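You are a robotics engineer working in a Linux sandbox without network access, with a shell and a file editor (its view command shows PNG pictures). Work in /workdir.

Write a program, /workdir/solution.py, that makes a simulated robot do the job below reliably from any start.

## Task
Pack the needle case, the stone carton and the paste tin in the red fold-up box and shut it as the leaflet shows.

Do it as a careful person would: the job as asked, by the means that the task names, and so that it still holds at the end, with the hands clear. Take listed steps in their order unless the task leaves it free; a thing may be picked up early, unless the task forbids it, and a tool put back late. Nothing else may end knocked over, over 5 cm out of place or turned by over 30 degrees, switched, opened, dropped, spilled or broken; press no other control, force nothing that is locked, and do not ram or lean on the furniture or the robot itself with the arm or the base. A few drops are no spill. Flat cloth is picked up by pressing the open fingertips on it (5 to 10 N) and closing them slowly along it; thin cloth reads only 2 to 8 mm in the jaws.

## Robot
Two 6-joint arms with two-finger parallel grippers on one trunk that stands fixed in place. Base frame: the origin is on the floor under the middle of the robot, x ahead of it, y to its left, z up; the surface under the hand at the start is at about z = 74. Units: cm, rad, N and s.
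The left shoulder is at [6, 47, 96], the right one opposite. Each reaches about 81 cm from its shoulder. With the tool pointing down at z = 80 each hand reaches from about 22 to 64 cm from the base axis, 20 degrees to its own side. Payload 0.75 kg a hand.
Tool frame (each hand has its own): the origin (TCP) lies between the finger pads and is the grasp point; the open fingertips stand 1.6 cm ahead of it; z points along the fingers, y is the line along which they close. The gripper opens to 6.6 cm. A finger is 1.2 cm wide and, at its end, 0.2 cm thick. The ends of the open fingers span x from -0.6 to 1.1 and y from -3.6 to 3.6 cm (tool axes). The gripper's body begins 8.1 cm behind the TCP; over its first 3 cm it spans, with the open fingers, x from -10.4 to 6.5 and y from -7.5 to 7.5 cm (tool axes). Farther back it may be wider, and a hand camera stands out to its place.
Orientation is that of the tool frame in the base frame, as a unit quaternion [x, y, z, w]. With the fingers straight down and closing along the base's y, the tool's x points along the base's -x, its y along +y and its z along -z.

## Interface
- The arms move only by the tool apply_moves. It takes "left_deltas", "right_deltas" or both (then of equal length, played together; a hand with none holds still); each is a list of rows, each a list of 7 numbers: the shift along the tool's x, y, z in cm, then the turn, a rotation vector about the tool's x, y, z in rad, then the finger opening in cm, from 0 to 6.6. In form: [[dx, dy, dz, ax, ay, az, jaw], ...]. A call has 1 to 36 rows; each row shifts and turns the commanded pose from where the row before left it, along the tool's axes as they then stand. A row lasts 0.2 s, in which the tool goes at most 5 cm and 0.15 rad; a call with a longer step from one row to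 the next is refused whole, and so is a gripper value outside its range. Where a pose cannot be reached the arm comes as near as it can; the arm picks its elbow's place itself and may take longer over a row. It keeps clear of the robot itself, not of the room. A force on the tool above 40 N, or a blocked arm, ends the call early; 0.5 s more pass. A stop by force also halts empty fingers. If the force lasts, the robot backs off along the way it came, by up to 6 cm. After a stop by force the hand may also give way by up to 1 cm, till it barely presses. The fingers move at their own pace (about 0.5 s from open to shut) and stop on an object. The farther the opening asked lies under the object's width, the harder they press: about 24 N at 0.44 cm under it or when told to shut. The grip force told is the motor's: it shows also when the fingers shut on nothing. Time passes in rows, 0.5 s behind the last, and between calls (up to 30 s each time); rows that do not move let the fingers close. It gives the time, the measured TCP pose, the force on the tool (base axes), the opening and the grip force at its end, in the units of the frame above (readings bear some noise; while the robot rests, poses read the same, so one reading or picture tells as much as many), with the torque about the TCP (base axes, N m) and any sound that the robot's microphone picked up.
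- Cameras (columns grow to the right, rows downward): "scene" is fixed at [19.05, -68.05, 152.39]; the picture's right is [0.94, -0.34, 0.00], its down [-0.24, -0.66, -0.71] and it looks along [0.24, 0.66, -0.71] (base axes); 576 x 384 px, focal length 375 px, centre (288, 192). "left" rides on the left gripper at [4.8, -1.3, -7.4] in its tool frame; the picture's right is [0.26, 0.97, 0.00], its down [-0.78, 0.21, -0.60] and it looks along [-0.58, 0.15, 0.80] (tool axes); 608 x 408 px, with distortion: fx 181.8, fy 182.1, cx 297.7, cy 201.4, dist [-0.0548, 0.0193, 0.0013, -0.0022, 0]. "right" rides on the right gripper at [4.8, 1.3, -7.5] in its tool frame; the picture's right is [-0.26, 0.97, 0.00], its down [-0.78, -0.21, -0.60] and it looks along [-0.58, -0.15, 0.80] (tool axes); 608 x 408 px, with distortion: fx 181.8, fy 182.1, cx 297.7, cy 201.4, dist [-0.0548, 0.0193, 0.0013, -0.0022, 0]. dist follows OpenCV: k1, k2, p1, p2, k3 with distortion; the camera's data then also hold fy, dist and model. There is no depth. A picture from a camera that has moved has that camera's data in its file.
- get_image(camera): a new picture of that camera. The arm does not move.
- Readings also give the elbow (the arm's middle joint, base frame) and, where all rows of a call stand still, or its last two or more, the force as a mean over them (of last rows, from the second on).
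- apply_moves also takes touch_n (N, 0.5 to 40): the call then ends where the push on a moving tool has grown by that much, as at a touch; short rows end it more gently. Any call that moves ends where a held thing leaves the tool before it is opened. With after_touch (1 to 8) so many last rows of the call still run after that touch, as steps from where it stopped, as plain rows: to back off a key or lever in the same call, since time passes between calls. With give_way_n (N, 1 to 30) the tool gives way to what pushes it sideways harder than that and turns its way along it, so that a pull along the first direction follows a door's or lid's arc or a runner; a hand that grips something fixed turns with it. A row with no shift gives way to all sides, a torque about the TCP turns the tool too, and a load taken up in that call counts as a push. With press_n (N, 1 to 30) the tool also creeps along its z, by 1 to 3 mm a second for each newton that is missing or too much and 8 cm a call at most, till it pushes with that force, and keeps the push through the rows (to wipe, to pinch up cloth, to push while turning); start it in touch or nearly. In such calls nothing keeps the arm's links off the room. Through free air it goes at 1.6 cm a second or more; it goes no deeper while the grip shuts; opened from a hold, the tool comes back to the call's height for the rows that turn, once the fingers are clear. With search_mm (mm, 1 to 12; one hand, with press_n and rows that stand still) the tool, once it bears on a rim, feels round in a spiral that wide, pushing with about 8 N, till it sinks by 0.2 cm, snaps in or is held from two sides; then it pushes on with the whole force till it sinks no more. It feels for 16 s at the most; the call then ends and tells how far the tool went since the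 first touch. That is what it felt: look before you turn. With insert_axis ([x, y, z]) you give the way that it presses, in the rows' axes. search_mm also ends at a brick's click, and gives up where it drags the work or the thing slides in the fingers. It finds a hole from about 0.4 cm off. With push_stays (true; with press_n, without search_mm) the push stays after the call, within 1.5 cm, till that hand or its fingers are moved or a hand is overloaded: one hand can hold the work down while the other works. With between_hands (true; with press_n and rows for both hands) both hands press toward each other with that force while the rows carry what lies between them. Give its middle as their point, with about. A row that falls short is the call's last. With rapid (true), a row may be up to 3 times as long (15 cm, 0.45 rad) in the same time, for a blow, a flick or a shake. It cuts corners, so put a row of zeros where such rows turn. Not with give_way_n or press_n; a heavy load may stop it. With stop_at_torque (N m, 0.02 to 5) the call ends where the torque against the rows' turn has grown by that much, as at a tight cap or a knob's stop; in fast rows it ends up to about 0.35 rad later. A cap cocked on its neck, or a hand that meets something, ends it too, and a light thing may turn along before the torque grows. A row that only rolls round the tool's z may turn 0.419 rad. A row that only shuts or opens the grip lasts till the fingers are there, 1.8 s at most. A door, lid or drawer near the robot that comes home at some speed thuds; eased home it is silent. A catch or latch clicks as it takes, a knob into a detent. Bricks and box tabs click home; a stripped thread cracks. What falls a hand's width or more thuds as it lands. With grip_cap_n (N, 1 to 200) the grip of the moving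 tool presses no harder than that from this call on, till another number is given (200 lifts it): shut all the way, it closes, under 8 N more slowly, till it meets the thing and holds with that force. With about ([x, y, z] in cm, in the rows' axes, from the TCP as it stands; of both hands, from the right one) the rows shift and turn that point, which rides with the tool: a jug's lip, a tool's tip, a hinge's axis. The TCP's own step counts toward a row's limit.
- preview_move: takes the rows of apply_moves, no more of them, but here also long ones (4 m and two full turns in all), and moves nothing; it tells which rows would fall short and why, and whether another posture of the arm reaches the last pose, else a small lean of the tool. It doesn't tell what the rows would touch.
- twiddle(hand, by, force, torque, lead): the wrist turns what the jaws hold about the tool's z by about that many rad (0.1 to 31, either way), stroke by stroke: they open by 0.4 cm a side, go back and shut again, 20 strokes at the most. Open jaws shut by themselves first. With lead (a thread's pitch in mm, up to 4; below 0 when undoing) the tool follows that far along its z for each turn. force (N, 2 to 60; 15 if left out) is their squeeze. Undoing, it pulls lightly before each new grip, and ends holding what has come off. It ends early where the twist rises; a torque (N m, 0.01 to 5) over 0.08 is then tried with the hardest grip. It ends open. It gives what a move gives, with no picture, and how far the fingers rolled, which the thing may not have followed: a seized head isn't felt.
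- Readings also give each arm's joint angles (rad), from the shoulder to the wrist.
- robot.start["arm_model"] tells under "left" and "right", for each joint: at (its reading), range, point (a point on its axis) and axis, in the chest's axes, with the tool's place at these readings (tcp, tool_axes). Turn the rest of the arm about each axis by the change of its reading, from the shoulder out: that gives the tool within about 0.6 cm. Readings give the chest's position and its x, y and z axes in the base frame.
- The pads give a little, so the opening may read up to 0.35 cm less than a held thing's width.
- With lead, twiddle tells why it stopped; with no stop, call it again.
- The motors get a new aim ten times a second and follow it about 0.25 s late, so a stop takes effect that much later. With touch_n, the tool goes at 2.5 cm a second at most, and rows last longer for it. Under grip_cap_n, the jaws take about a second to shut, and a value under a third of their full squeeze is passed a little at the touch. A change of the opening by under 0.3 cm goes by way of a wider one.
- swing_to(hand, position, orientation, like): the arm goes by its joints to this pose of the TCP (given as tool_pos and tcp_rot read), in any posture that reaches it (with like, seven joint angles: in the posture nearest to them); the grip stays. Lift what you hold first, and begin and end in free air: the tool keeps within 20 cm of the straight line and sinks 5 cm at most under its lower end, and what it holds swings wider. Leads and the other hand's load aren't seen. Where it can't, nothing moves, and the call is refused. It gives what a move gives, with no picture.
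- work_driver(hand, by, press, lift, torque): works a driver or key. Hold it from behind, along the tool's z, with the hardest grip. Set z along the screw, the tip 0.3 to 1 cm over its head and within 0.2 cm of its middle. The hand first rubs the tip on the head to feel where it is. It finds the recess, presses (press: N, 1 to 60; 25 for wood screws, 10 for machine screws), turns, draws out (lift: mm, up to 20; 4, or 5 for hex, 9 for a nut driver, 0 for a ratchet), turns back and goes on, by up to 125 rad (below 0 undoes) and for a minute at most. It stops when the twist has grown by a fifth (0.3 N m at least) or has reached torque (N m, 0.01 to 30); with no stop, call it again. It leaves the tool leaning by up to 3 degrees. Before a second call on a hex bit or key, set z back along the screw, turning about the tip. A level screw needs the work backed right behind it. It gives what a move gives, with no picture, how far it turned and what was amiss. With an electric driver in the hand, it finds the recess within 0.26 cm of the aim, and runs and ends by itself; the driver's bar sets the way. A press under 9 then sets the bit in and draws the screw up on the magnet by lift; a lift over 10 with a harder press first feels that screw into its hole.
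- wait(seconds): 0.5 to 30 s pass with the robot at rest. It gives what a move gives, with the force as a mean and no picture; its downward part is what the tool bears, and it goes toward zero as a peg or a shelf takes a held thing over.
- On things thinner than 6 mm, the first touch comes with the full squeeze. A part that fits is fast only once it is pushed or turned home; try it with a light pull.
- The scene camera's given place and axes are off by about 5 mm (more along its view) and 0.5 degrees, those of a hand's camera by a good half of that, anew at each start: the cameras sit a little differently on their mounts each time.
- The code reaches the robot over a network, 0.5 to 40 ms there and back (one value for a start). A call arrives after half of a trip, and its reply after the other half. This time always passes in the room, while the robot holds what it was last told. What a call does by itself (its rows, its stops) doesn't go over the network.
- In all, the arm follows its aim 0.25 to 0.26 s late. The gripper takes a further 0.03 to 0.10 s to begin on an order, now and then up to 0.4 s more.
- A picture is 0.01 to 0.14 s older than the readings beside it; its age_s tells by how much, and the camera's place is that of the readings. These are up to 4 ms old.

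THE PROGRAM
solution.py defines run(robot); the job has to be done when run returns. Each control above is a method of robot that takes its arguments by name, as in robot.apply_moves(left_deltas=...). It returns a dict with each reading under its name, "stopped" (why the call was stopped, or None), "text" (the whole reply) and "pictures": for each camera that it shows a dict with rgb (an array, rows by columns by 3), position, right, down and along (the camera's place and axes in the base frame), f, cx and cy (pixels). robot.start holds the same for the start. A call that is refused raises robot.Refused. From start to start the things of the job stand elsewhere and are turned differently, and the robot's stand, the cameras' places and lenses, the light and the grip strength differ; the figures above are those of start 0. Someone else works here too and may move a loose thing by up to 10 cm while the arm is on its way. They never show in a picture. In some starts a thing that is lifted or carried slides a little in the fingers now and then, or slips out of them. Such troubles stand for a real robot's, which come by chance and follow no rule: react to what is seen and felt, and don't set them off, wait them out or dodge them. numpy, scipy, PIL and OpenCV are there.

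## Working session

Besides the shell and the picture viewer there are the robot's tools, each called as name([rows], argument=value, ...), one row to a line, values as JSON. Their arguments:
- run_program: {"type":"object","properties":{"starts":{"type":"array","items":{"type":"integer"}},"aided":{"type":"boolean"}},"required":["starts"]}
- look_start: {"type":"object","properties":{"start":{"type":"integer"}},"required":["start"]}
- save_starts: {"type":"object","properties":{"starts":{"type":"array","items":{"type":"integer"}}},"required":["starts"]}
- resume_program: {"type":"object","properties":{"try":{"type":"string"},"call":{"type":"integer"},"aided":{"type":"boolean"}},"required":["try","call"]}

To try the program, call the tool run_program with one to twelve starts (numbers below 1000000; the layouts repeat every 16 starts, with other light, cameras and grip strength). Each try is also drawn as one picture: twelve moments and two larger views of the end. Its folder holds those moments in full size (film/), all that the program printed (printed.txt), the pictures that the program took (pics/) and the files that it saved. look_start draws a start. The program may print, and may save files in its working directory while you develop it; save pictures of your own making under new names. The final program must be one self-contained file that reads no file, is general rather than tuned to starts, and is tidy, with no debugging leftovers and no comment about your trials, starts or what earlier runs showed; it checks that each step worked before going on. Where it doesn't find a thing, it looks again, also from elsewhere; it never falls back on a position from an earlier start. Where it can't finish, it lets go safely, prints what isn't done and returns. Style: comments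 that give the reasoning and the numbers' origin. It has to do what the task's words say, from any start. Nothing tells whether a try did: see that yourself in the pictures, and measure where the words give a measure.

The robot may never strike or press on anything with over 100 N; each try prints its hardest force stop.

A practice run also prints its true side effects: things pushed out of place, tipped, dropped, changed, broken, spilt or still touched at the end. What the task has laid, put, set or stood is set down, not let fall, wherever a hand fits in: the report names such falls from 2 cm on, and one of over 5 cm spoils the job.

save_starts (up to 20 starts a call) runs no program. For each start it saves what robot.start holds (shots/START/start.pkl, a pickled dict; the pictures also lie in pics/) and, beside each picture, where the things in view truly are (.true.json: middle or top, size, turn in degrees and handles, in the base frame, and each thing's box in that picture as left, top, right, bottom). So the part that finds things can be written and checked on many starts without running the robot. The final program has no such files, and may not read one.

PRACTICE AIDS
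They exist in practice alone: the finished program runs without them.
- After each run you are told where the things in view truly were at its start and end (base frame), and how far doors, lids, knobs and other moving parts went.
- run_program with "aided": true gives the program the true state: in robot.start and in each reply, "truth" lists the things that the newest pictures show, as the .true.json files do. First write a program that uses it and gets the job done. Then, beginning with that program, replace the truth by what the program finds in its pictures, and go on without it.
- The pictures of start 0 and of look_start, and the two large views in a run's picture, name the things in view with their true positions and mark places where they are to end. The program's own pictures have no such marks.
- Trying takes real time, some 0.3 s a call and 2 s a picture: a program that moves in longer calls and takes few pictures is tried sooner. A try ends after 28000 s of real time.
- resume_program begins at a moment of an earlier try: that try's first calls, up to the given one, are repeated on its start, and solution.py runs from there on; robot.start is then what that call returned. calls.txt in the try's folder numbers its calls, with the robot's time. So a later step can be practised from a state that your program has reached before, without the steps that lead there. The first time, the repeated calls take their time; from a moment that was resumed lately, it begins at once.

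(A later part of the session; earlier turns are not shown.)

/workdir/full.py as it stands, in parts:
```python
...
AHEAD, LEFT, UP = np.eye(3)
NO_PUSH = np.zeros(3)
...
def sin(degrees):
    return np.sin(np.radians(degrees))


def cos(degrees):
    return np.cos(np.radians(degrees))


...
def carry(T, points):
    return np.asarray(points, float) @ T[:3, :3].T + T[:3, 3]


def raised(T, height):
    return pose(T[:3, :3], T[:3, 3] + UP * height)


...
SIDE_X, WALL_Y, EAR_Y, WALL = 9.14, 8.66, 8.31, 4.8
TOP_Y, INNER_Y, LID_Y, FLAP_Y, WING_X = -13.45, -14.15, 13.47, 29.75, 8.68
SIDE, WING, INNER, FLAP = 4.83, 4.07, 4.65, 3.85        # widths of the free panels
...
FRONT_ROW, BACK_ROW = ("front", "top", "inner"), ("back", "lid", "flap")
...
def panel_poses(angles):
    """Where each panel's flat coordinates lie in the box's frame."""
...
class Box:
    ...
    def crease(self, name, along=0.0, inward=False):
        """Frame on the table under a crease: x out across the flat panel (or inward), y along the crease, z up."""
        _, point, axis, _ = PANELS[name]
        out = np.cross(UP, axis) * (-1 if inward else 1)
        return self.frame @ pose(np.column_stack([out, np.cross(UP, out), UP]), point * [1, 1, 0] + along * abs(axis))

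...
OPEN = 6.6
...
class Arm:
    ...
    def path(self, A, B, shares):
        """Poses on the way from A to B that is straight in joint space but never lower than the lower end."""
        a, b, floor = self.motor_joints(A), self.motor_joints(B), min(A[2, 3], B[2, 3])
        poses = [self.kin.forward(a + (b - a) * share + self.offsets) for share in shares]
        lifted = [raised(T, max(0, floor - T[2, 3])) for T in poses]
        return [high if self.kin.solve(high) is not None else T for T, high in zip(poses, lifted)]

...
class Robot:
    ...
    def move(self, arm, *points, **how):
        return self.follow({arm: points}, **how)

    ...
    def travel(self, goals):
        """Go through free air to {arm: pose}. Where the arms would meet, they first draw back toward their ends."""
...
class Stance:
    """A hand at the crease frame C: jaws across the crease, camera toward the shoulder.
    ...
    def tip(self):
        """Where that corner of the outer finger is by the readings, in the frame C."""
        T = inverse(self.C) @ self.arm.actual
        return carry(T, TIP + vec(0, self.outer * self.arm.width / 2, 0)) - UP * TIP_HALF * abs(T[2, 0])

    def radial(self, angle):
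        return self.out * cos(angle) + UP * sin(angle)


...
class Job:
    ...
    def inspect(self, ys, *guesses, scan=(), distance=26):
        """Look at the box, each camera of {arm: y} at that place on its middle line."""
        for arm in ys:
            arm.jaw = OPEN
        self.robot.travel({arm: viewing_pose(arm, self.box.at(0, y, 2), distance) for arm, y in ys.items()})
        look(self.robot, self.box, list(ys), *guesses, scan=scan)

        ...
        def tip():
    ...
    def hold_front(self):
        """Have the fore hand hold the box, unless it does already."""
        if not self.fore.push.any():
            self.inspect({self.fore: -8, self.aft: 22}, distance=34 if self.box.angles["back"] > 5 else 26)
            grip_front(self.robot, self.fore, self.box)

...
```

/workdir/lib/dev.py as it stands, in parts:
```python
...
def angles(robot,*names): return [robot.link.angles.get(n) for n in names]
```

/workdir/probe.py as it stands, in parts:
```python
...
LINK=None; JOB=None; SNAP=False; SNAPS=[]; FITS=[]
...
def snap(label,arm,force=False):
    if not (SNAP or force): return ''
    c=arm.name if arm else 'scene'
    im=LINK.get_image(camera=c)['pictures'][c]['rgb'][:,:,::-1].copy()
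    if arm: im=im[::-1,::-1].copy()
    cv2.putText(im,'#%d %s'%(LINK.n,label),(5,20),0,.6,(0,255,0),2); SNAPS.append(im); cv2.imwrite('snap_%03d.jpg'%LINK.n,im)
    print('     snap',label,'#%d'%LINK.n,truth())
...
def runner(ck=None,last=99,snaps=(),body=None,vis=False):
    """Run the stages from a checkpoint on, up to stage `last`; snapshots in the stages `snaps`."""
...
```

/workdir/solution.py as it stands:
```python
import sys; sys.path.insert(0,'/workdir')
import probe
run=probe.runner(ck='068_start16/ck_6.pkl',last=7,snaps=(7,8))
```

```bash
cd /workdir && cat > t6.py <<'E'
import sys; sys.path.insert(0,'/workdir')
import probe, full as F, numpy as np
from full import *
def trial(robot, arm, C, reach, push, down, tilt, past=0.4, lean=6, d0=4):
    s = Stance(arm, C, (), lean, (tilt,))
    arm.jaw, beside = OPEN, s.at(reach + 0.8, 0)
    robot.travel({arm: raised(beside, 8)})
    robot.move(arm, raised(beside, 2.6), raised(beside, 2), raised(beside, 1.5))
    x = reach + 0.8 + 0.8 * (reach + 0.8 - s.tip()[0])
    robot.move(arm, s.at(x, 1.3), s.at(x, 0.8), s.at(x, 0.1), (s.at(x, 0), OPEN, -5 * UP), speed=3)
    out=[]
    def note():
        f=s.C[:3,:3].T@probe.LINK.last[arm.name+'_wrist_force']; t=s.tip(); out.append('%.2f %.2f F%.0f/%.0f'%(t[0],t[2],f[0],f[2]))
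    floor, jaw = s.tip()[2], float(np.clip(OPEN - 2 * (s.tip()[0] - reach + past), 3.2, 5.6)); note()
    robot.move(arm, *[(s.at(x - (OPEN - w) / 2, floor, jaw=w), w, -d0 * UP) for w in np.linspace(OPEN, jaw, 4)[1:]]); note()
    T = s.at(reach, floor, jaw=jaw)
    robot.move(arm, (T, jaw, -5 * s.out - max(5,d0) * UP), (T, jaw, -push * s.out - down * UP), speed=3); note()
    probe.snap('down',arm,True)
    def at(a):
        return s.at(reach * cos(a), reach * sin(a) + floor, jaw=jaw)
    arc = [(at(a), jaw, min(1.5, a / 8) * s.radial(a + 90) - push * s.radial(a)) for a in (0,1,2,3)]
    robot.move(arm, *arc[:1], speed=7); note()
    robot.move(arm, *arc[1:], speed=7); note()
    probe.LINK.get_image(camera=arm.name); A=probe.LINK.angles
    z=carry(panel_poses(A)['flap'],(0,FLAP_Y+FLAP,0))[2]
    print(push,down,tilt,past,lean,d0,' | '.join(out),'edge z %.2f slip %.2f'%(z,s.tip()[2]-floor-z))
    robot.move(arm,(at(1),jaw,-push/2*s.out),(at(1),jaw,NO_PUSH),(at(1),OPEN),raised(at(1),3))
def body(job):
    robot,box,fore,aft=job.robot,job.box,job.fore,job.aft
    job.hold_front()
    for v in ((12,8,0),(6,6,0),(12,16,0,0.6,6,10),(12,8,20),(12,8,0,0.4,1),(12,8,0,0.4,14),(12,8,-15)):
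        job.inspect({aft: 29}, distance=22)
        print({k:round(probe.LINK.angles[k],1) for k in BACK_ROW},end=' ')
        trial(robot, aft, box.crease("back"), FLAP_Y + FLAP - WALL_Y, *v)
run=probe.runner(ck='071_start16/ck_7.pkl',body=body)
E
cp t6.py solution.py
```

```text
(no output)
```

resume_program(try="071_start16", call=350, aided=true)

```text
start 16: the program ran to its end; ended at 858 s after 89 calls; force stops 0; side effects: sampler front is still touched; sampler inner is still touched; picture: runs/072_start16/film.png
truly, at the start (base frame, cm): needle case middle [61.8, 35.8, 74.9], turned -69.0 degrees; red fold-up box inside top [47.6, -3.3, 74.3], turned -172.0 degrees; stone carton middle [32.8, -36.1, 75.0], turned 52.0 degrees; paste tin middle [38.5, 33.5, 75.0], turned -27.0 degrees; red fold-up box middle [47.5, -3.1, 74.1], turned -172.0 degrees; red fold-up box right side middle [36.1, -4.7, 74.1], turned to 0.0 degrees (shut 90.0, open 0.0); red fold-up box right back ear middle [37.6, -15.6, 74.1], turned to 0.0 degrees (shut 90.0, open 0.0); red fold-up box right front ear middle [34.5, 6.4, 74.1], turned to -0.0 degrees (shut 90.0, open 0.0); red fold-up box back wall middle [49.1, -14.1, 74.1], turned to -0.0 degrees (shut 90.0, open 0.0); red fold-up box front wall middle [46.0, 7.8, 74.1], turned to -0.0 degrees (shut 90.0, open 0.0); red fold-up box right lid wing middle [40.1, -26.3, 74.1], turned to 0.0 degrees (shut 90.0, open 0.0); red fold-up box wall top middle [45.6, 10.5, 74.1], turned to -0.0 degrees (shut 90.0, open 0.0); red fold-up box inner wall middle [45.3, 13.2, 74.1], turned to 0.0 degrees (shut 90.0, open 0.0); red fold-up box lid middle [50.5, -24.6, 74.1], turned to 0.0 degrees (shut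 90.0, open 0.0); red fold-up box left side middle [59.0, -1.5, 74.1], turned to 0.0 degrees (shut 90.0, open 0.0); red fold-up box left back ear middle [60.5, -12.5, 74.1], turned to 0.0 degrees (shut 90.0, open 0.0)
truly, at the end (base frame, cm): needle case middle [43.3, 4.4, 75.2], turned -88.0 degrees; red fold-up box inside top [39.2, 3.8, 74.3], turned -177.0 degrees; stone carton middle [36.8, 0.3, 75.3], turned 3.0 degrees; paste tin middle [36.5, 6.8, 75.3], turned -84.0 degrees; red fold-up box middle [39.2, 4.0, 74.1], turned -177.0 degrees; red fold-up box wall top middle [38.8, 12.2, 79.0], turned to 88.8 degrees (shut 90.0, open 0.0); red fold-up box inner wall middle [38.8, 11.9, 76.6], turned to 91.8 degrees (shut 90.0, open 0.0); red fold-up box front wall middle [38.8, 12.6, 76.6], turned to 90.5 degrees (shut 90.0, open 0.0); red fold-up box lid flap middle [40.7, -27.7, 74.2], turned to 0.0 degrees (shut 90.0, open 0.0); red fold-up box lid middle [40.2, -17.6, 74.1], turned to -0.0 degrees (shut 90.0, open 0.0); red fold-up box left side middle [48.3, 4.4, 76.6], turned to 89.2 degrees (shut 90.0, open 0.0); red fold-up box right side middle [30.0, 3.5, 76.6], turned to 89.2 degrees (shut 90.0, open 0.0); red fold-up box left lid wing middle [50.8, -17.4, 74.2], turned to 0.8 degrees (shut 90.0, open 0.0); red fold-up box right lid wing middle [29.7, -18.5, 74.2], turned to 0.8 degrees (shut 90.0, open 0.0); red fold-up box left back ear middle [46.1, -4.0, 76.6], turned to 91.8 degrees (shut 90.0, open 0.0); red fold-up box right back ear middle [33.1, -4.6, 76.6], turned to 90.5 degrees (shut 90.0, open 0.0)
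truly, parts that move: red fold-up box right side turns from 90 (shut) to 0 (open) degrees: 0 at the start, 0 to 89.2 on the way, 89.2 at the end; red fold-up box right back ear turns from 90 (shut) to 0 (open) degrees: 0 at the start, 0 to 90.6 on the way, 90.5 at the end; red fold-up box right front ear turns from 90 (shut) to 0 (open) degrees: -0 at the start, -0 to -0 on the way, -0 at the end; red fold-up box back wall turns from 90 (shut) to 0 (open) degrees: -0 at the start, -0 to 0.1 on the way, 0 at the end; red fold-up box front wall turns from 90 (shut) to 0 (open) degrees: -0 at the start, -0 to 90.5 on the way, 90.5 at the end; red fold-up box right lid wing turns from 90 (shut) to 0 (open) degrees: 0 at the start, 0 to 0.9 on the way, 0.8 at the end; red fold-up box wall top turns from 90 (shut) to 0 (open) degrees: -0 at the start, -0 to 88.8 on the way, 88.8 at the end; red fold-up box inner wall turns from 90 (shut) to 0 (open) degrees: 0 at the start, 0 to 92 on the way, 91.8 at the end
ok
```

```bash
cd /workdir && grep -v LOOK runs/072_start16/log.txt | cut -c1-190
```

```text
{'back': 0.0, 'lid': -0.0, 'flap': 0.2}      snap down #363 
12 8 0 0.4 6 4 25.71 0.19 F1/19 | 24.88 0.20 F3/4 | 24.70 0.15 F10/2 | 24.59 0.31 F10/-4 | 24.49 1.66 F8/-5 edge z 0.88 slip 0.59
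{'back': 0.0, 'lid': -0.0, 'flap': -0.0}      snap down #375 
6 6 0 0.4 6 4 25.77 0.16 F2/17 | 24.94 0.17 F4/3 | 24.86 0.13 F4/1 | 24.79 0.28 F6/-5 | 24.77 1.65 F4/-5 edge z 0.77 slip 0.72
{'back': 0.0, 'lid': -0.0, 'flap': -0.0}      snap down #387 
12 16 0 0.6 6 10 25.63 0.19 F0/20 | 25.52 0.11 F11/20 | 24.93 0.10 F14/25 | 24.76 0.27 F10/-4 | 24.73 1.63 F7/-4 edge z 0.84 slip 0.60
{'back': 0.0, 'lid': -0.0, 'flap': 0.1}      snap down #399 
12 8 20 0.4 6 4 25.75 0.12 F1/17 | 25.03 0.16 F5/11 | 24.98 0.20 F14/4 | 24.91 0.26 F14/-2 | 24.85 1.41 F10/-5 edge z 0.81 slip 0.48
{'back': 0.0, 'lid': -0.0, 'flap': 0.0}      snap down #411 
12 8 0 0.4 1 4 25.60 0.28 F1/21 | 25.01 0.33 F-0/-4 | 24.96 0.30 F14/4 | 24.93 0.34 F11/-5 | 24.85 1.69 F10/-5 edge z 1.01 slip 0.40
{'back': 0.0, 'lid': -0.0, 'flap': 0.9}      snap down #423 
12 8 0 0.4 14 4 25.65 0.21 F3/17 | 25.00 0.22 F8/14 | 24.95 0.19 F14/16 | 24.88 0.22 F10/-4 | 24.84 1.64 F9/-4 edge z 0.88 slip 0.56
{'back': 0.0, 'lid': -0.0, 'flap': 0.0}      snap down #435 
12 8 -15 0.4 6 4 25.86 0.21 F4/19 | 24.97 0.26 F3/6 | 24.95 0.19 F10/12 | 24.91 0.30 F9/-4 | 24.84 1.48 F8/-5 edge z 0.81 slip 0.47
END #439 t=858 real 135
```

```bash
cd /workdir && ls && wc -l src/*.py && cat build.py && cat go.sh
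```

```text
__pycache__
an1.py
an2.py
an3.py
an4.py
an5.py
an6.py
an7.py
build.py
cal15.pkl
clean.py
d1.txt
d2.txt
dry.py
ed.py
feet.pkl
full.py
go.sh
lg.py
lib
mont.py
old
pics
probe.py
rect.py
runs
shots
sl.py
sl.sh
slack.py
solution.py
src
start0
t1.py
t2.py
t3.py
t4.py
t5.py
t6.py
t7.py
ti.py
tops.py
v
   124 src/1_geometry.py
    67 src/2_pictures.py
   296 src/3_box.py
   309 src/4_arms.py
   156 src/5_calibration.py
   210 src/6_items.py
   459 src/7_folds.py
   349 src/8_job.py
  1970 total
"""python3 build.py -> full.py (with dev lines) and clean.py (without)."""
import glob
text = "\n\n".join(open(f).read() for f in sorted(glob.glob("/workdir/src/*.py")))
open("/workdir/full.py", "w").write(text.replace("import re\n", "import re\nimport probe as dev\n", 1))
open("/workdir/clean.py", "w").write("".join(l for l in text.splitlines(True) if not l.rstrip().endswith("# dev")))
for n, l in enumerate(open("/workdir/clean.py"), 1):
    if len(l) > 121: print("long line", n, l[:60])
#!/bin/bash
# go.sh 'runner args' : build and write the development solution.py
cd /workdir && python3 build.py && python3 -c "import full" && printf "import sys; sys.path.insert(0,'/workdir')\nimport probe\nrun=probe.runner($1)\n" > solution.py
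```

```bash
cd /workdir && cat src/7_folds.py
```

```text
# ---------------------------------------------------------------------------------------------------- working card
# Angles, forces and waiting times here were found by trial on this card. Waiting at the widest angle lets a crease
# set, so that it springs back less.

class Stance:
    """A hand at the crease frame C: jaws across the crease, camera toward the shoulder.

    The hand is tilted along the crease by the first of `tilts` with which it reaches all `spots` (x, z).
    """

    def __init__(self, arm, C, spots=(), lean=6, tilts=(0,)):
        self.arm, self.C, self.out, self.lean = arm, C, C[:3, 0], lean
        self.outer = 1 if np.cross(self.out, -UP) @ (arm.kin.shoulder - C[:3, 3]) > 0 else -1
        self.away = np.sign(C[:3, 1] @ (C[:3, 3] - arm.kin.shoulder))
        for self.tilt in tilts:
            if arm.reaches(*(self.at(*spot) for spot in spots)):
                break

    def at(self, x, z, lean=None, jaw=OPEN, finger=1):
        """Pose with the lowest corner of the outer (or inner, -1) finger's pad at (x, z), the hand leaning outward."""
        R = tool_axes(vec(0, self.away * sin(self.tilt), -cos(self.tilt)), AHEAD * self.outer)
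        R = self.C[:3, :3] @ about(LEFT, self.lean if lean is None else lean) @ R
        return with_tip(R, carry(self.C, (x, 0, z)) + UP * TIP_HALF * abs(R[2, 0]), self.outer * finger, jaw)

    def tip(self):
        """Where that corner of the outer finger is by the readings, in the frame C."""
        T = inverse(self.C) @ self.arm.actual
        return carry(T, TIP + vec(0, self.outer * self.arm.width / 2, 0)) - UP * TIP_HALF * abs(T[2, 0])

    def radial(self, angle):
        return self.out * cos(angle) + UP * sin(angle)


def lean_at(arm, point):
    """How far the hand leans out over an edge: enough to keep the inner finger off the card, less if room is scarce."""
    return float(np.interp(min(point[0] - 24, arm.leaflet_x - 2 - point[0]), [0, 1], [4, 6]))


def pressing_pose(arm, point, tilt):
    """Shut fingers on flat card; the hand is tilted back toward its own end and leans off what stands near."""
    away = -LEFT * arm.side
    R = tool_axes(away * tan(tilt) - UP, np.cross(UP, away))
    poses = [with_tip(about(LEFT, lean * np.sign(36 - point[0])) @ R, point + UP * (CARD + TIP_HALF * sin(tilt)))
             for lean in range(20)]
    return next(filter(arm.has_room, poses), poses[0])


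def least_tilt(arm, points, tilt):
    """The least tilt, from the given one on, with which the hand presses at all the points and rises from them."""
    while tilt < 42 and not arm.reaches(*(raised(pressing_pose(arm, p, tilt), h) for p in points for h in (0, 12))):
        tilt += 4
    return tilt


def press(robot, poses, force, against=NO_PUSH):
    """Press down at {arm: pose}; `against` is a sideways force that meets what the other hand will do."""
    for arm in poses:
        arm.jaw = 0.0
    robot.travel({arm: raised(T, 9) for arm, T in poses.items()})
    robot.follow({arm: [raised(T, 1), raised(T, 0.55), raised(T, 0.15), (raised(T, 0.15), 0.0, -UP * force),
                        (raised(T, 0.15), 0.0, against - UP * force)] for arm, T in poses.items()})


def hold_down(robot, arm, point, force=20, against=NO_PUSH, tilt=32):
    """Pin the card to the table. The tilt leaves room for the other hand."""
    press(robot, {arm: pressing_pose(arm, point, least_tilt(arm, [point], tilt))}, force, against)


def drag(robot, box, shift, hands):
    """Slide the box by (x, y, yaw) with a fingertip at each of {arm: y}; the pads grip better than the table."""
    paths, ends = {}, {}
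    for arm, y in hands.items():
        # A hand works best 32 to 45 cm out, so it may press up to 6 cm off the box's middle line.
        aside = np.clip(np.clip(box.at(0, y)[0], 32, 45) - box.at(0, y)[0], -6, 6) * np.sign(box.way(1, 0)[0])
        points = [carry(lying(*box.place + share * shift), (aside, y, 0)) for share in np.linspace(0, 1, 11)]
        tilt, way = least_tilt(arm, points[::5], 10), points[-1] - points[0]
        heading = way / max(np.linalg.norm(way), 0.8)
        paths[arm] = [(raised(pressing_pose(arm, p, tilt), 0.15), 0.0, 5 * heading - 14 * UP) for p in points]
        ends[arm] = way + 0.35 * heading        # the play in the joints, which the readings do not show
    press(robot, {arm: raised(path[0][0], -0.15) for arm, path in paths.items()}, 14)
    ends = np.array([carry(arm.actual, TIP) + way for arm, way in ends.items()])
    robot.follow(paths, speed=5)
    line = unit((ends[0] - ends[1]) * [1, 1, 0])
    for _ in range(3):
        short = (ends - [carry(arm.actual, TIP) for arm in hands]) * [1, 1, 0]
        short -= np.outer((short - short.mean(axis=0)) @ line, line)       # the card between the hands is rigid
        if np.abs(short).max() < 0.25:
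            break
        robot.follow({arm: [pose(position=np.clip(s, -1, 1)) @ arm.goal] for arm, s in zip(hands, short)}, speed=3)
    box.place = box.place + shift
    robot.lift(hands, 10)


def heave(robot, arm, C, reach, angle, push=(12, 15, 14), tilts=(16, 24, 32, 40)):
    """Swing flat card about the line C by its edge, `reach` away.

    No finger gets under card that lies flat. But a pad that pushes on the edge, against the hand that holds the
    card down, carries it up by friction. `push` is that force at 0, 20 and 45 degrees.
    """
    spots = [(reach + 1, 0), (reach + 1, 7), (reach * cos(angle), reach * sin(angle) + 3)]
    s = Stance(arm, C, spots, lean_at(arm, carry(C, (reach, 0, 0))), tilts)
    arm.jaw, beside = OPEN, s.at(reach + 0.8, 0)
    robot.travel({arm: raised(beside, 8)})
    robot.move(arm, raised(beside, 2.6), raised(beside, 2), raised(beside, 1.5))
    dev.tip(s, "above")  # dev
    x = reach + 0.8 + 0.8 * (reach + 0.8 - s.tip()[0])     # moves end up to 0.5 cm off
    robot.move(arm, s.at(x, 1.3), s.at(x, 0.8), s.at(x, 0.1), (s.at(x, 0), OPEN, -5 * UP), speed=3)
    dev.tip(s, "low")  # dev
    dev.visual(s)  # dev
    # The jaws move more finely than the arm, so they bring the pad along the table to the edge.
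    floor, jaw = s.tip()[2], float(np.clip(OPEN - 2 * (s.tip()[0] - reach + 0.4), 3.2, 5.6))
    robot.move(arm, *[(s.at(x - (OPEN - w) / 2, floor, jaw=w), w, -4 * UP) for w in np.linspace(OPEN, jaw, 4)[1:]])
    dev.tip(s, "edge")  # dev
    # The fingertip has to stay on the table till the push is full, for the pad overlaps the edge by 0.2 cm at best.
    T = s.at(reach, floor, jaw=jaw)
    robot.move(arm, (T, jaw, -5 * s.out - 5 * UP), (T, jaw, -push[0] * (s.out + 0.65 * UP)), speed=3)
    dev.tip(s, "down")  # dev
    dev.visual(s)  # dev

    def at(a):
        return s.at(reach * cos(a), reach * sin(a) + floor, jaw=jaw)

    arc = [(at(a), jaw, min(1.5, a / 8) * s.radial(a + 90) - np.interp(a, [0, 20, 45], push) * s.radial(a))
           for a in np.linspace(0, angle, 13)]
    robot.move(arm, *arc, speed=7)
    robot.wait(2)
    dev.tip(s, "top", snap=True)  # dev
    T = at(0.45 * angle)
    robot.move(arm, *[(A, jaw, force / 2) for A, _, force in arc[-2:5:-1]], (T, jaw, NO_PUSH), (T, OPEN), raised(T, 3))


def sweep(robot, arm, C, width, first, final, force):
    """Fold a panel that already stands `first` degrees off the table over to `final`, and press it there."""
    def corner(a):
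        return width * cos(a) + CARD / 2 * sin(a), width * sin(a) + CARD / 2 * (1 - cos(a))

    x, z = corner(first)
    spots = [(width + 1, 0), (0, width), (width * cos(final), 2)]
    s = Stance(arm, C, spots, lean_at(arm, carry(C, (x, 0, 0))), (30, 38))
    depth = min(z - 0.15, 1.2)      # how far down the pad reaches past the edge
    arm.jaw = OPEN
    robot.travel({arm: s.at(x + 0.8, 8)})
    robot.move(arm, s.at(x + 0.8, z - depth + 1.3))
    T = s.at(x, z - depth)
    robot.move(arm, s.at(x + 0.7, z - depth), T, (T, OPEN, -5.4 * s.out), speed=3)
    dev.tip(s, "edge")  # dev
    way = []
    for a in np.linspace(first, final, 22)[1:]:
        # Up to square the edge rides on the pad, held by friction; beyond it the fingertip bears on the panel.
        d, (x, z) = np.interp(a, [45, 85], [depth, 1.2]), corner(a)
        x, z = (x - d * sin(s.lean), z - d) if a < 85 else (x - d * cos(a), z - d * sin(a))
        push = 5 * s.radial(a + 90) - np.interp(a, [30, 70], [7.2, 0]) * s.radial(a)
        push *= np.interp(a, [first, first + 12, 120, 150], [0.7, 1, 1, force / 5])
        jaw = float(np.interp(a, [50, 100], [OPEN, 3.2]))       # keeps the inner finger off the other hand
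        way.append((s.at(x, z, jaw=jaw), jaw, push))
    robot.move(arm, *way, speed=5)
    robot.wait(10)
    dev.tip(s, "over", snap=True)  # dev
    robot.move(arm, *[(T, jaw, NO_PUSH) for T, jaw, _ in way[:9:-2]], (s.at(2.5, 7), OPEN), s.at(2.5, 9))


def twist_ear(robot, arm, box, name, final, seconds):
    """Straddle an ear from above and twist it in about its upright crease."""
    s, end, side = (1 if name.endswith("+") else -1), (-1 if name.startswith("front") else 1), "side" + name[-1]

    def at(angle, tilt, sense):
        # The wrist's range does not allow the hand to line up with an ear that is bent outward.
        T, lined_up = (box.panel(name, {side: 90, name: a}) for a in (angle, max(angle, 0)))
        edge, inward = carry(T, (13.8 * s, end * (EAR_Y + 3.3), CARD / 2)), lined_up[:3, 2]
        # Tilt toward the shoulder gains reach, but across the ear it would bend the side wall at first.
        home = unit((arm.kin.shoulder - edge) * [1, 1, 0])
        home -= inward * max(home @ inward, -np.interp(angle, [40, 80], [0, 0.7]))
        R = tool_axes(-s * T[:3, 0] - home * tan(tilt), sense * inward)
        return with_tip(R, edge + R[:, 2] * 1.5)

    # Of the two ways round, the one with the long bracket pointing away from the other hand is tried first.
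    senses = sorted((1, -1), key=lambda sense: at(70, 0, sense)[:3, 0] @ box.way(0, end))
    choices = [(tilt, sense) for tilt in (0, 8, 14, 20, 26) for sense in senses]
    how = next((how for how in choices if arm.reaches(
        raised(at(box.angles[name], *how), 5), *(at(a, *how) for a in np.linspace(box.angles[name], final, 16)))), None)
    if not how:
        raise Stuck(f"the {arm.name} hand does not reach the {name[:-1]}")
    arm.jaw = 5.5
    robot.travel({arm: raised(at(box.angles[name], *how), 5)})
    look(robot, box, [arm], {side: box.angles[side], name: box.angles[name]})
    first, rest = box.angles[name], 0.56 * final
    T = at(first, *how)
    # The jaws stay wider than the card, so that it can slide in them; the fingers are 2 cm wide where they meet it.
    way = [(at(a, *how), (0.45 if a < 45 else 0.85) + 2 * tan(max(-a, 0))) for a in np.linspace(first, final, 15)]
    robot.move(arm, raised(T, 3), T, way[0], T, T, *way, speed=7)
    robot.wait(seconds)
    dev.snap(name, arm)  # dev
    T = at(rest, *how)
    robot.move(arm, *[at(a, *how) for a in np.linspace(final, rest, 6)], (T, 2.5), raised(T, 5))
    box.angles[name] = rest


def squeeze_ear(robot, arm, box, name):
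    """With one finger outside the side wall, push the ear on with the other and press it to the wall."""
    s, end, side = (1 if name.endswith("+") else -1), (-1 if name.startswith("front") else 1), "side" + name[-1]
    wall, away = box.panel(side, {side: 90}), box.way(0, -end)
    R = tool_axes(away * tan(16) - s * wall[:3, 0], np.cross(UP, away))

    def at(y, jaw, clear=CARD / 2, up=0.0):
        return raised(with_tip(R, carry(wall, (11.5 * s, end * (EAR_Y + y), jaw / 2 - clear))), up), jaw

    arm.jaw = 5.3
    robot.travel({arm: at(5, 5.3, 1.4, 5)[0]})
    robot.move(arm, at(5, 5.3, 1.4), at(-3, 5.3, 1.4), *[at(-3, jaw) for jaw in np.linspace(4, 2, 4)], speed=7)
    robot.wait(8)
    dev.snap(name, arm)  # dev
    robot.move(arm, at(-3, 4.0), at(-3, 5.3, 1.4), at(1, 5.3, 1.4), at(1, 5.3, 1.4, 5.5))
    box.angles[name] = 92


def nudge_side(robot, arm, box, name):
    """Push a side wall that has sagged a little past square."""
    s = Stance(arm, box.crease(name, -5), [(3, 3.5), (2.2, 9)], 0, (0, 10, 20, 30))
    above, beside, pushed = (s.at(x, z, jaw=4.5) for x, z in ((2.2, 9), (2.2, 3.6), (-0.1, 3.6)))
    arm.jaw = 4.5
    robot.travel({arm: above})
    robot.move(arm, beside, pushed, pushed, pushed, beside, above, speed=7)
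    box.angles[name] = 85


class Hem:
    """A hand that holds the free end of a row of panels. A shape gives the angles of the row's creases."""
    DEPTH = 2.0     # how far the fingers reach in over the edge

    def __init__(self, arm, box, row, width):
        self.arm, self.box, self.row, self.width = arm, box, row, width
        self.stance = Stance(arm, box.crease(row[0]))

    def at(self, shape, jaw=None, back=0.0):
        """Pose and opening with the edge on the outer finger's pad."""
        _, crease, axis, _ = PANELS[self.row[-1]]
        T = inverse(self.stance.C) @ self.box.panel(self.row[-1], dict(zip(self.row, shape)))
        x, _, z = carry(T, crease * [1, 1, 0] + np.cross(UP, axis) * self.width)
        # Near the table the hand cannot lie as flat as the card, and the jaws stay open by what that takes.
        slope = max(np.interp(z, [2, 10], [45, 25]), sum(shape))
        if jaw is None:
            jaw = CARD + self.DEPTH * tan(slope - sum(shape)) if slope > sum(shape) + 3 else 0.0
        x, z = x - self.DEPTH * cos(slope), max(z - self.DEPTH * sin(slope), 0.2)
        return self.stance.at(x + back, z, 90 - slope, max(jaw, CARD)), jaw

    def way(self, *shapes, push=NO_PUSH):
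        shapes = between(shapes, 8)
        return [(*self.at(shape), push * (k + 1) / len(shapes)) for k, shape in enumerate(shapes)]

    def shape(self):
        return [self.box.angles[name] for name in self.row]

    def scoop(self, robot):
        """Get the outer finger under an edge that stands 1 cm or more off the table, and close in on it."""
        arm, now = self.arm, self.shape()
        T, arm.jaw = self.at(now, 3.2, 2.8)
        robot.travel({arm: raised(T, 6)})
        robot.move(arm, raised(T, 1), speed=6)
        robot.move(arm, T, self.at(now, 3.2), self.at(now, 2.3), self.at(now), speed=3)

    def release(self, robot, shape):
        T, _ = self.at(shape)
        robot.move(self.arm, (T, 0.0, NO_PUSH), (T, 3.5), T, backed(T, 4))
        self.box.angles.update(zip(self.row, shape))


def curl_front(robot, arm, holder, box):
    """Scoop up the inner wall's raised edge and break all three creases of the front in."""
    hem = Hem(arm, box, FRONT_ROW, INNER)
    hem.scoop(robot)
    dev.snap("taken", arm)  # dev
    # Pulled taut, the row bends at the front wall's foot; rolled toward the hand, it bends at the two outer creases.
    gripped, pulled, eased, curled, rest = (3, 23, 23), (50, 18, 18), (22, 25, 25), (20, 30, 92), (26, 15, 55)
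    robot.move(arm, *hem.way(hem.shape(), gripped), *hem.way(gripped, pulled, push=5 * hem.stance.radial(140)), speed=5)
    robot.wait(3)
    dev.snap("pulled", arm)  # dev
    robot.move(arm, *hem.way(pulled, eased), speed=5)
    robot.lift([holder], 9)
    robot.travel({holder: holder.parked()})
    robot.move(arm, *hem.way(eased, curled), speed=7)
    robot.wait(8)
    dev.snap("curled", arm)  # dev
    robot.move(arm, *hem.way(curled, rest), speed=7)
    hem.release(robot, rest)


def roll_front(robot, arm, holder, box, near):
    """Push the front wall up with the outer finger, bring the inner one down on the inner wall and squeeze."""
    s, first = Stance(arm, box.crease("front", -5 * near)), box.angles["front"]

    def on_wall(a, r):
        return r * cos(a) + CARD / 2 * sin(a), r * sin(a) + CARD / 2 * (1 - cos(a))

    x, z = on_wall(first, 4.9)
    arm.jaw = OPEN
    robot.travel({arm: s.at(x + 2.5, z + 7, 25)})
    robot.move(arm, s.at(x + 1.5, 0.8, 30), speed=6)
    way = []
    for a, lean in zip(np.linspace(first, 88, 12), np.linspace(30, 60, 12)):
        x, z = on_wall(a, 4.9)
        x, z = (x - 1.2 * sin(lean), z - 1.2 * cos(lean)) if a + lean < 90 else on_wall(a, 3.8)
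        way.append((s.at(x, max(z, 0.5), lean), OPEN, 4 * s.radial(a + 90)))
    robot.move(arm, *way, speed=5)
    dev.tip(s, "up", snap=True)  # dev
    # The hand rights itself about the outer fingertip, and the inner finger folds the inner wall over the ears.
    robot.move(arm, *[(s.at(0.25, z, lean, jaw), jaw, -3 * s.out - down * UP) for lean, jaw, z, down in (
        (56, 5.8, 4, 0), (52, 5.2, 4, 0), (47, 4.7, 4, 0), (42, 4.3, 4, 0), (33, 4.1, 4, 0), (25, 3.9, 3.9, 2),
        (12, 3.7, 3.6, 8), (3, 3.6, 3.4, 14))], speed=4)
    dev.tip(s, "over", snap=True)  # dev
    # Squeezing wedges the hand up, so it presses down and shuts only as far as it has got down.
    for _ in range(20):
        z = s.tip()[2]
        jaw = max(1.0, min(arm.width - 0.8, np.interp(z, [1.8, 2.6, 3.3], [1, 2, 3])))
        T = s.at(0.2, max(z - 0.2, 1.6), 0, arm.width)
        robot.move(arm, (T, jaw, -np.interp(z, [1.6, 2.3], [2, 16]) * UP), *[T] * 5, speed=4, go_on=False)
        dev.tip(s, "squeeze")  # dev
        if arm.width < 1.5:
            break
    T = s.at(0.2, s.tip()[2], 0, 1.05)
    robot.move(arm, (T, 1.1, -2 * UP))
    dev.tip(s, "home", snap=True)  # dev
    # The tabs drop into their slots once the other hand presses the ridge flat while the jaws work the wall.
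    robot.lift([holder], 7)
    R = about(LEFT, -15) @ pressing_pose(holder, box.at(0, 0), 25)[:3, :3]
    robot.clicked = False
    for inward in (0.05, -0.2, 0.35):
        middle = carry(inverse(box.frame) @ arm.actual, TIP)[1]
        B = pose(R, box.at(6 * near, middle + inward, 4.9) - R @ (TIP + AHEAD * TIP_HALF))
        robot.move(holder, raised(B, 2.5))
        robot.move(holder, raised(B, 0.8), B, (B, 0.0, -16 * UP), B, B, speed=4)
        for jaw in (0.0, 1.3, 0.0, 1.5):
            if not robot.clicked:
                robot.move(arm, (T, jaw), *[T] * 5)
                dev.tip(s, "jaw %g" % jaw, snap=True)  # dev
        if robot.clicked:
            robot.follow({arm: [(T, 1.5)] * 6, holder: [(B, 0.0, -22 * UP)] * 6})
            break
        robot.lift([holder], 2.5)
    robot.lift([holder], 6)
    robot.move(arm, (T, 3.0 if robot.clicked else OPEN, NO_PUSH), T, T, raised(T, 8))
    if robot.clicked:
        dev.snap("clicked", arm)  # dev
        # The tabs click a little before they are fully home.
        robot.travel({holder: holder.parked()})
        hold_down(robot, arm, box.at(0, -EAR_Y, WALL), 26, tilt=0)
        robot.wait(3)
        dev.snap("pressed", arm)  # dev
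        robot.lift([arm], 7)


def grip_front(robot, arm, box):
    """Hold the box down by its finished front wall, which is 1 cm thick."""
    T = Stance(arm, box.crease("front")).at(CARD / 2, 3.0, 0, 1.05)
    arm.jaw = 3.2
    robot.travel({arm: raised(T, 6)})
    robot.move(arm, T, (T, 0.0), T, T, (T, 0.0, -20 * UP))


def raise_back(robot, arm, box):
    """Take the flap's raised edge and swing the whole row up about the back wall's foot."""
    hem = Hem(arm, box, BACK_ROW, FLAP)
    hem.scoop(robot)
    dev.snap("taken", arm)  # dev
    # Kept taut, the row bends at its foot.
    now, square, rest = hem.shape(), (84, 6, -6), (32, 4, 0)
    robot.move(arm, *hem.way(now, (30, 8, 0), square, push=2 * UP), speed=9)
    robot.wait(3)
    dev.snap("lifted", None)  # dev
    robot.move(arm, *hem.way(square, rest), speed=9)
    hem.release(robot, rest)


def twist_wing(robot, arm, box, s, final=140, slants=(8, 12, 28), r=3.1, y=26.0):
    """Pinch a wing's rear corner and roll it over the lid."""
    name = "wing" + SIGN[s]

    def at(angle):
        T, slant = box.panel(name, {**box.angles, name: angle}), np.interp(angle, [0, 55, 120], slants)
        R = tool_axes(-T[:3, 1] * cos(slant) - s * T[:3, 0] * sin(slant), s * T[:3, 2])
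        dev.say("   bracket in", R[:, 0] @ T[:3, 0] * s > 0) if angle == final else None  # dev
        return with_tip(R, carry(T, (s * (WING_X + r), y, CARD / 2)))

    first, rest = box.angles[name], 0.56 * final
    T, arm.jaw = at(first), 3.0
    robot.travel({arm: backed(T, 6)})
    robot.move(arm, T, (T, 0.0), T, T, T, speed=6)
    dev.snap("taken", arm)  # dev
    for a in np.linspace(first, final, 8)[1:]:
        robot.move(arm, at(a - 10), at(a), speed=7)
        dev.say("   ", a, arm.width, gap(arm.goal, arm.actual)); dev.snap(name, arm)  # dev
    robot.wait(8)
    dev.snap(name, None)  # dev
    T = at(rest)
    robot.move(arm, *[at(a) for a in np.linspace(final, rest, 6)], (T, 2.0), T, backed(T, 6))
    box.angles[name] = rest


def fold_flap(robot, arm, box):
    """Take the flap, which now stands free in the air, and curl it over."""
    hem = Hem(arm, box, BACK_ROW, FLAP)
    back, lid, flap = hem.shape()
    now, rest = (back - 2, lid, max(35 - back - lid, flap)), (30, 3, 66)
    T, arm.jaw = hem.at(now)[0], OPEN
    robot.travel({arm: backed(T, 6)})
    robot.move(arm, T, (T, 0.0), T, T, T)
    dev.say("   flap", arm.width)  # dev
    robot.move(arm, *hem.way(now, (20, 12, 30), (14, 8, 115)), speed=9)
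    robot.wait(3)
    dev.snap("curled", arm)  # dev
    robot.move(arm, *hem.way((14, 8, 115), rest), speed=9)
    hem.release(robot, rest)


def shut_lid(robot, fore_arm, aft_arm, box):
    """One hand brings the lid over and holds the rear corner; the other steers the flap in behind the front wall."""
    fore, rear = Stance(fore_arm, box.crease("front")), Stance(aft_arm, box.crease("back"))

    def under_lid(back, lid, r, lean, jaw, off=0.3):
        """The inner finger on the lid's outside, r from its crease."""
        x = WALL * cos(back) + r * cos(back + lid) + off * sin(back + lid)
        z = WALL * sin(back) + r * sin(back + lid) - off * cos(back + lid) + CARD / 2
        return rear.at(x, z, lean, jaw, -1), jaw

    def on_lid(gape, lean, jaw, r=14.1):
        """The other hand's inner finger on top of the lid, which gapes by that angle."""
        return fore.at(r * cos(gape) - 2 * WALL_Y, HEIGHT + r * sin(gape), lean, jaw, -1), jaw

    # A fingertip before the front wall keeps the box from sliding while the lid is pushed up from behind.
    fore_arm.jaw = aft_arm.jaw = 0.0
    back, lid = box.angles["back"], box.angles["lid"]
    T, _ = under_lid(back - 4, lid, 13.3, 68, 0.0, 1.0)
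    robot.travel({fore_arm: fore.at(2.5, 9, 50, 0), aft_arm: backed(T, 8)})
    robot.follow({fore_arm: [fore.at(2.5, 3.5, 50, 0), fore.at(0.45, 3, 50, 0)], aft_arm: [backed(T, 4), T]})
    shapes = [(50, 10, 13, 68, 0), (62, 28, 11, 66, 1), (72, 38, 7.5, 65, 5.5), (80, 40, 5.8, 65, OPEN)]
    shapes = [(back, lid, 13.3, 68, 0)] + [shape for shape in shapes[:-1] if shape[0] > back] + shapes[-1:]
    robot.move(aft_arm, *[under_lid(*shape) for shape in between(shapes, 4)])
    dev.snap("raised", None)  # dev
    # With the outer fingertip on the back wall the hand tips forward, and the inner finger takes the lid down.
    robot.move(aft_arm, (rear.at(0.1, 3.8, 65), OPEN, -2.5 * rear.out), speed=4)
    robot.move(aft_arm, *[rear.at(0.1, 3.8, lean) for lean in np.linspace(60, 33, 6)], speed=5)
    dev.tip(rear, "low", snap=fore_arm)  # dev
    # The flap rests at about 65 degrees and would miss the box: the outer finger holds it in as the lid goes down.
    robot.move(fore_arm, fore.at(5, 5, 50, 0), (fore.at(5, 14, 35, 0), 6.2), on_lid(44, 15, 6.2), speed=9)
    robot.move(fore_arm, on_lid(32, 15, 6.2), on_lid(25, 15, 6.2), on_lid(19, 16, 6.2), speed=5)
    dev.snap("at flap", fore_arm)  # dev
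    shapes = [(19, 16, 6.2), (19, 20, 4.7), (19, 31, 3.4), (18, 45, 2.6)]
    robot.move(fore_arm, *[on_lid(*shape) for shape in between(shapes, 4)], speed=4)
    dev.snap("pushed", fore_arm)  # dev
    robot.move(fore_arm, on_lid(14, 45, 2.6), on_lid(10.5, 44, 2.6), speed=3)
    dev.snap("entered", fore_arm)  # dev
    robot.move(aft_arm, rear.at(0.15, 3.8, 24), (rear.at(0.15, 3.7, 14), OPEN, -3 * UP - 1.5 * rear.out), speed=5)
    # Nothing stops the lid when it is level, so it is pressed down by position.
    T = on_lid(0, 40, 0.0, 14.0)[0]
    robot.move(fore_arm, backed(fore_arm.goal, 3), on_lid(20, 40, 0.0, 13.5), raised(T, 1.5), raised(T, 0.3), speed=5)
    robot.lower_to(fore_arm, T, 0.3)
    dev.tip(fore, "shut", snap=True)  # dev
    T = aft_arm.goal
    robot.move(aft_arm, (T, OPEN, -5 * rear.out), T, T, (T, OPEN, NO_PUSH), backed(T, 2), backed(T, 10))
    robot.lift([fore_arm], 10)
```

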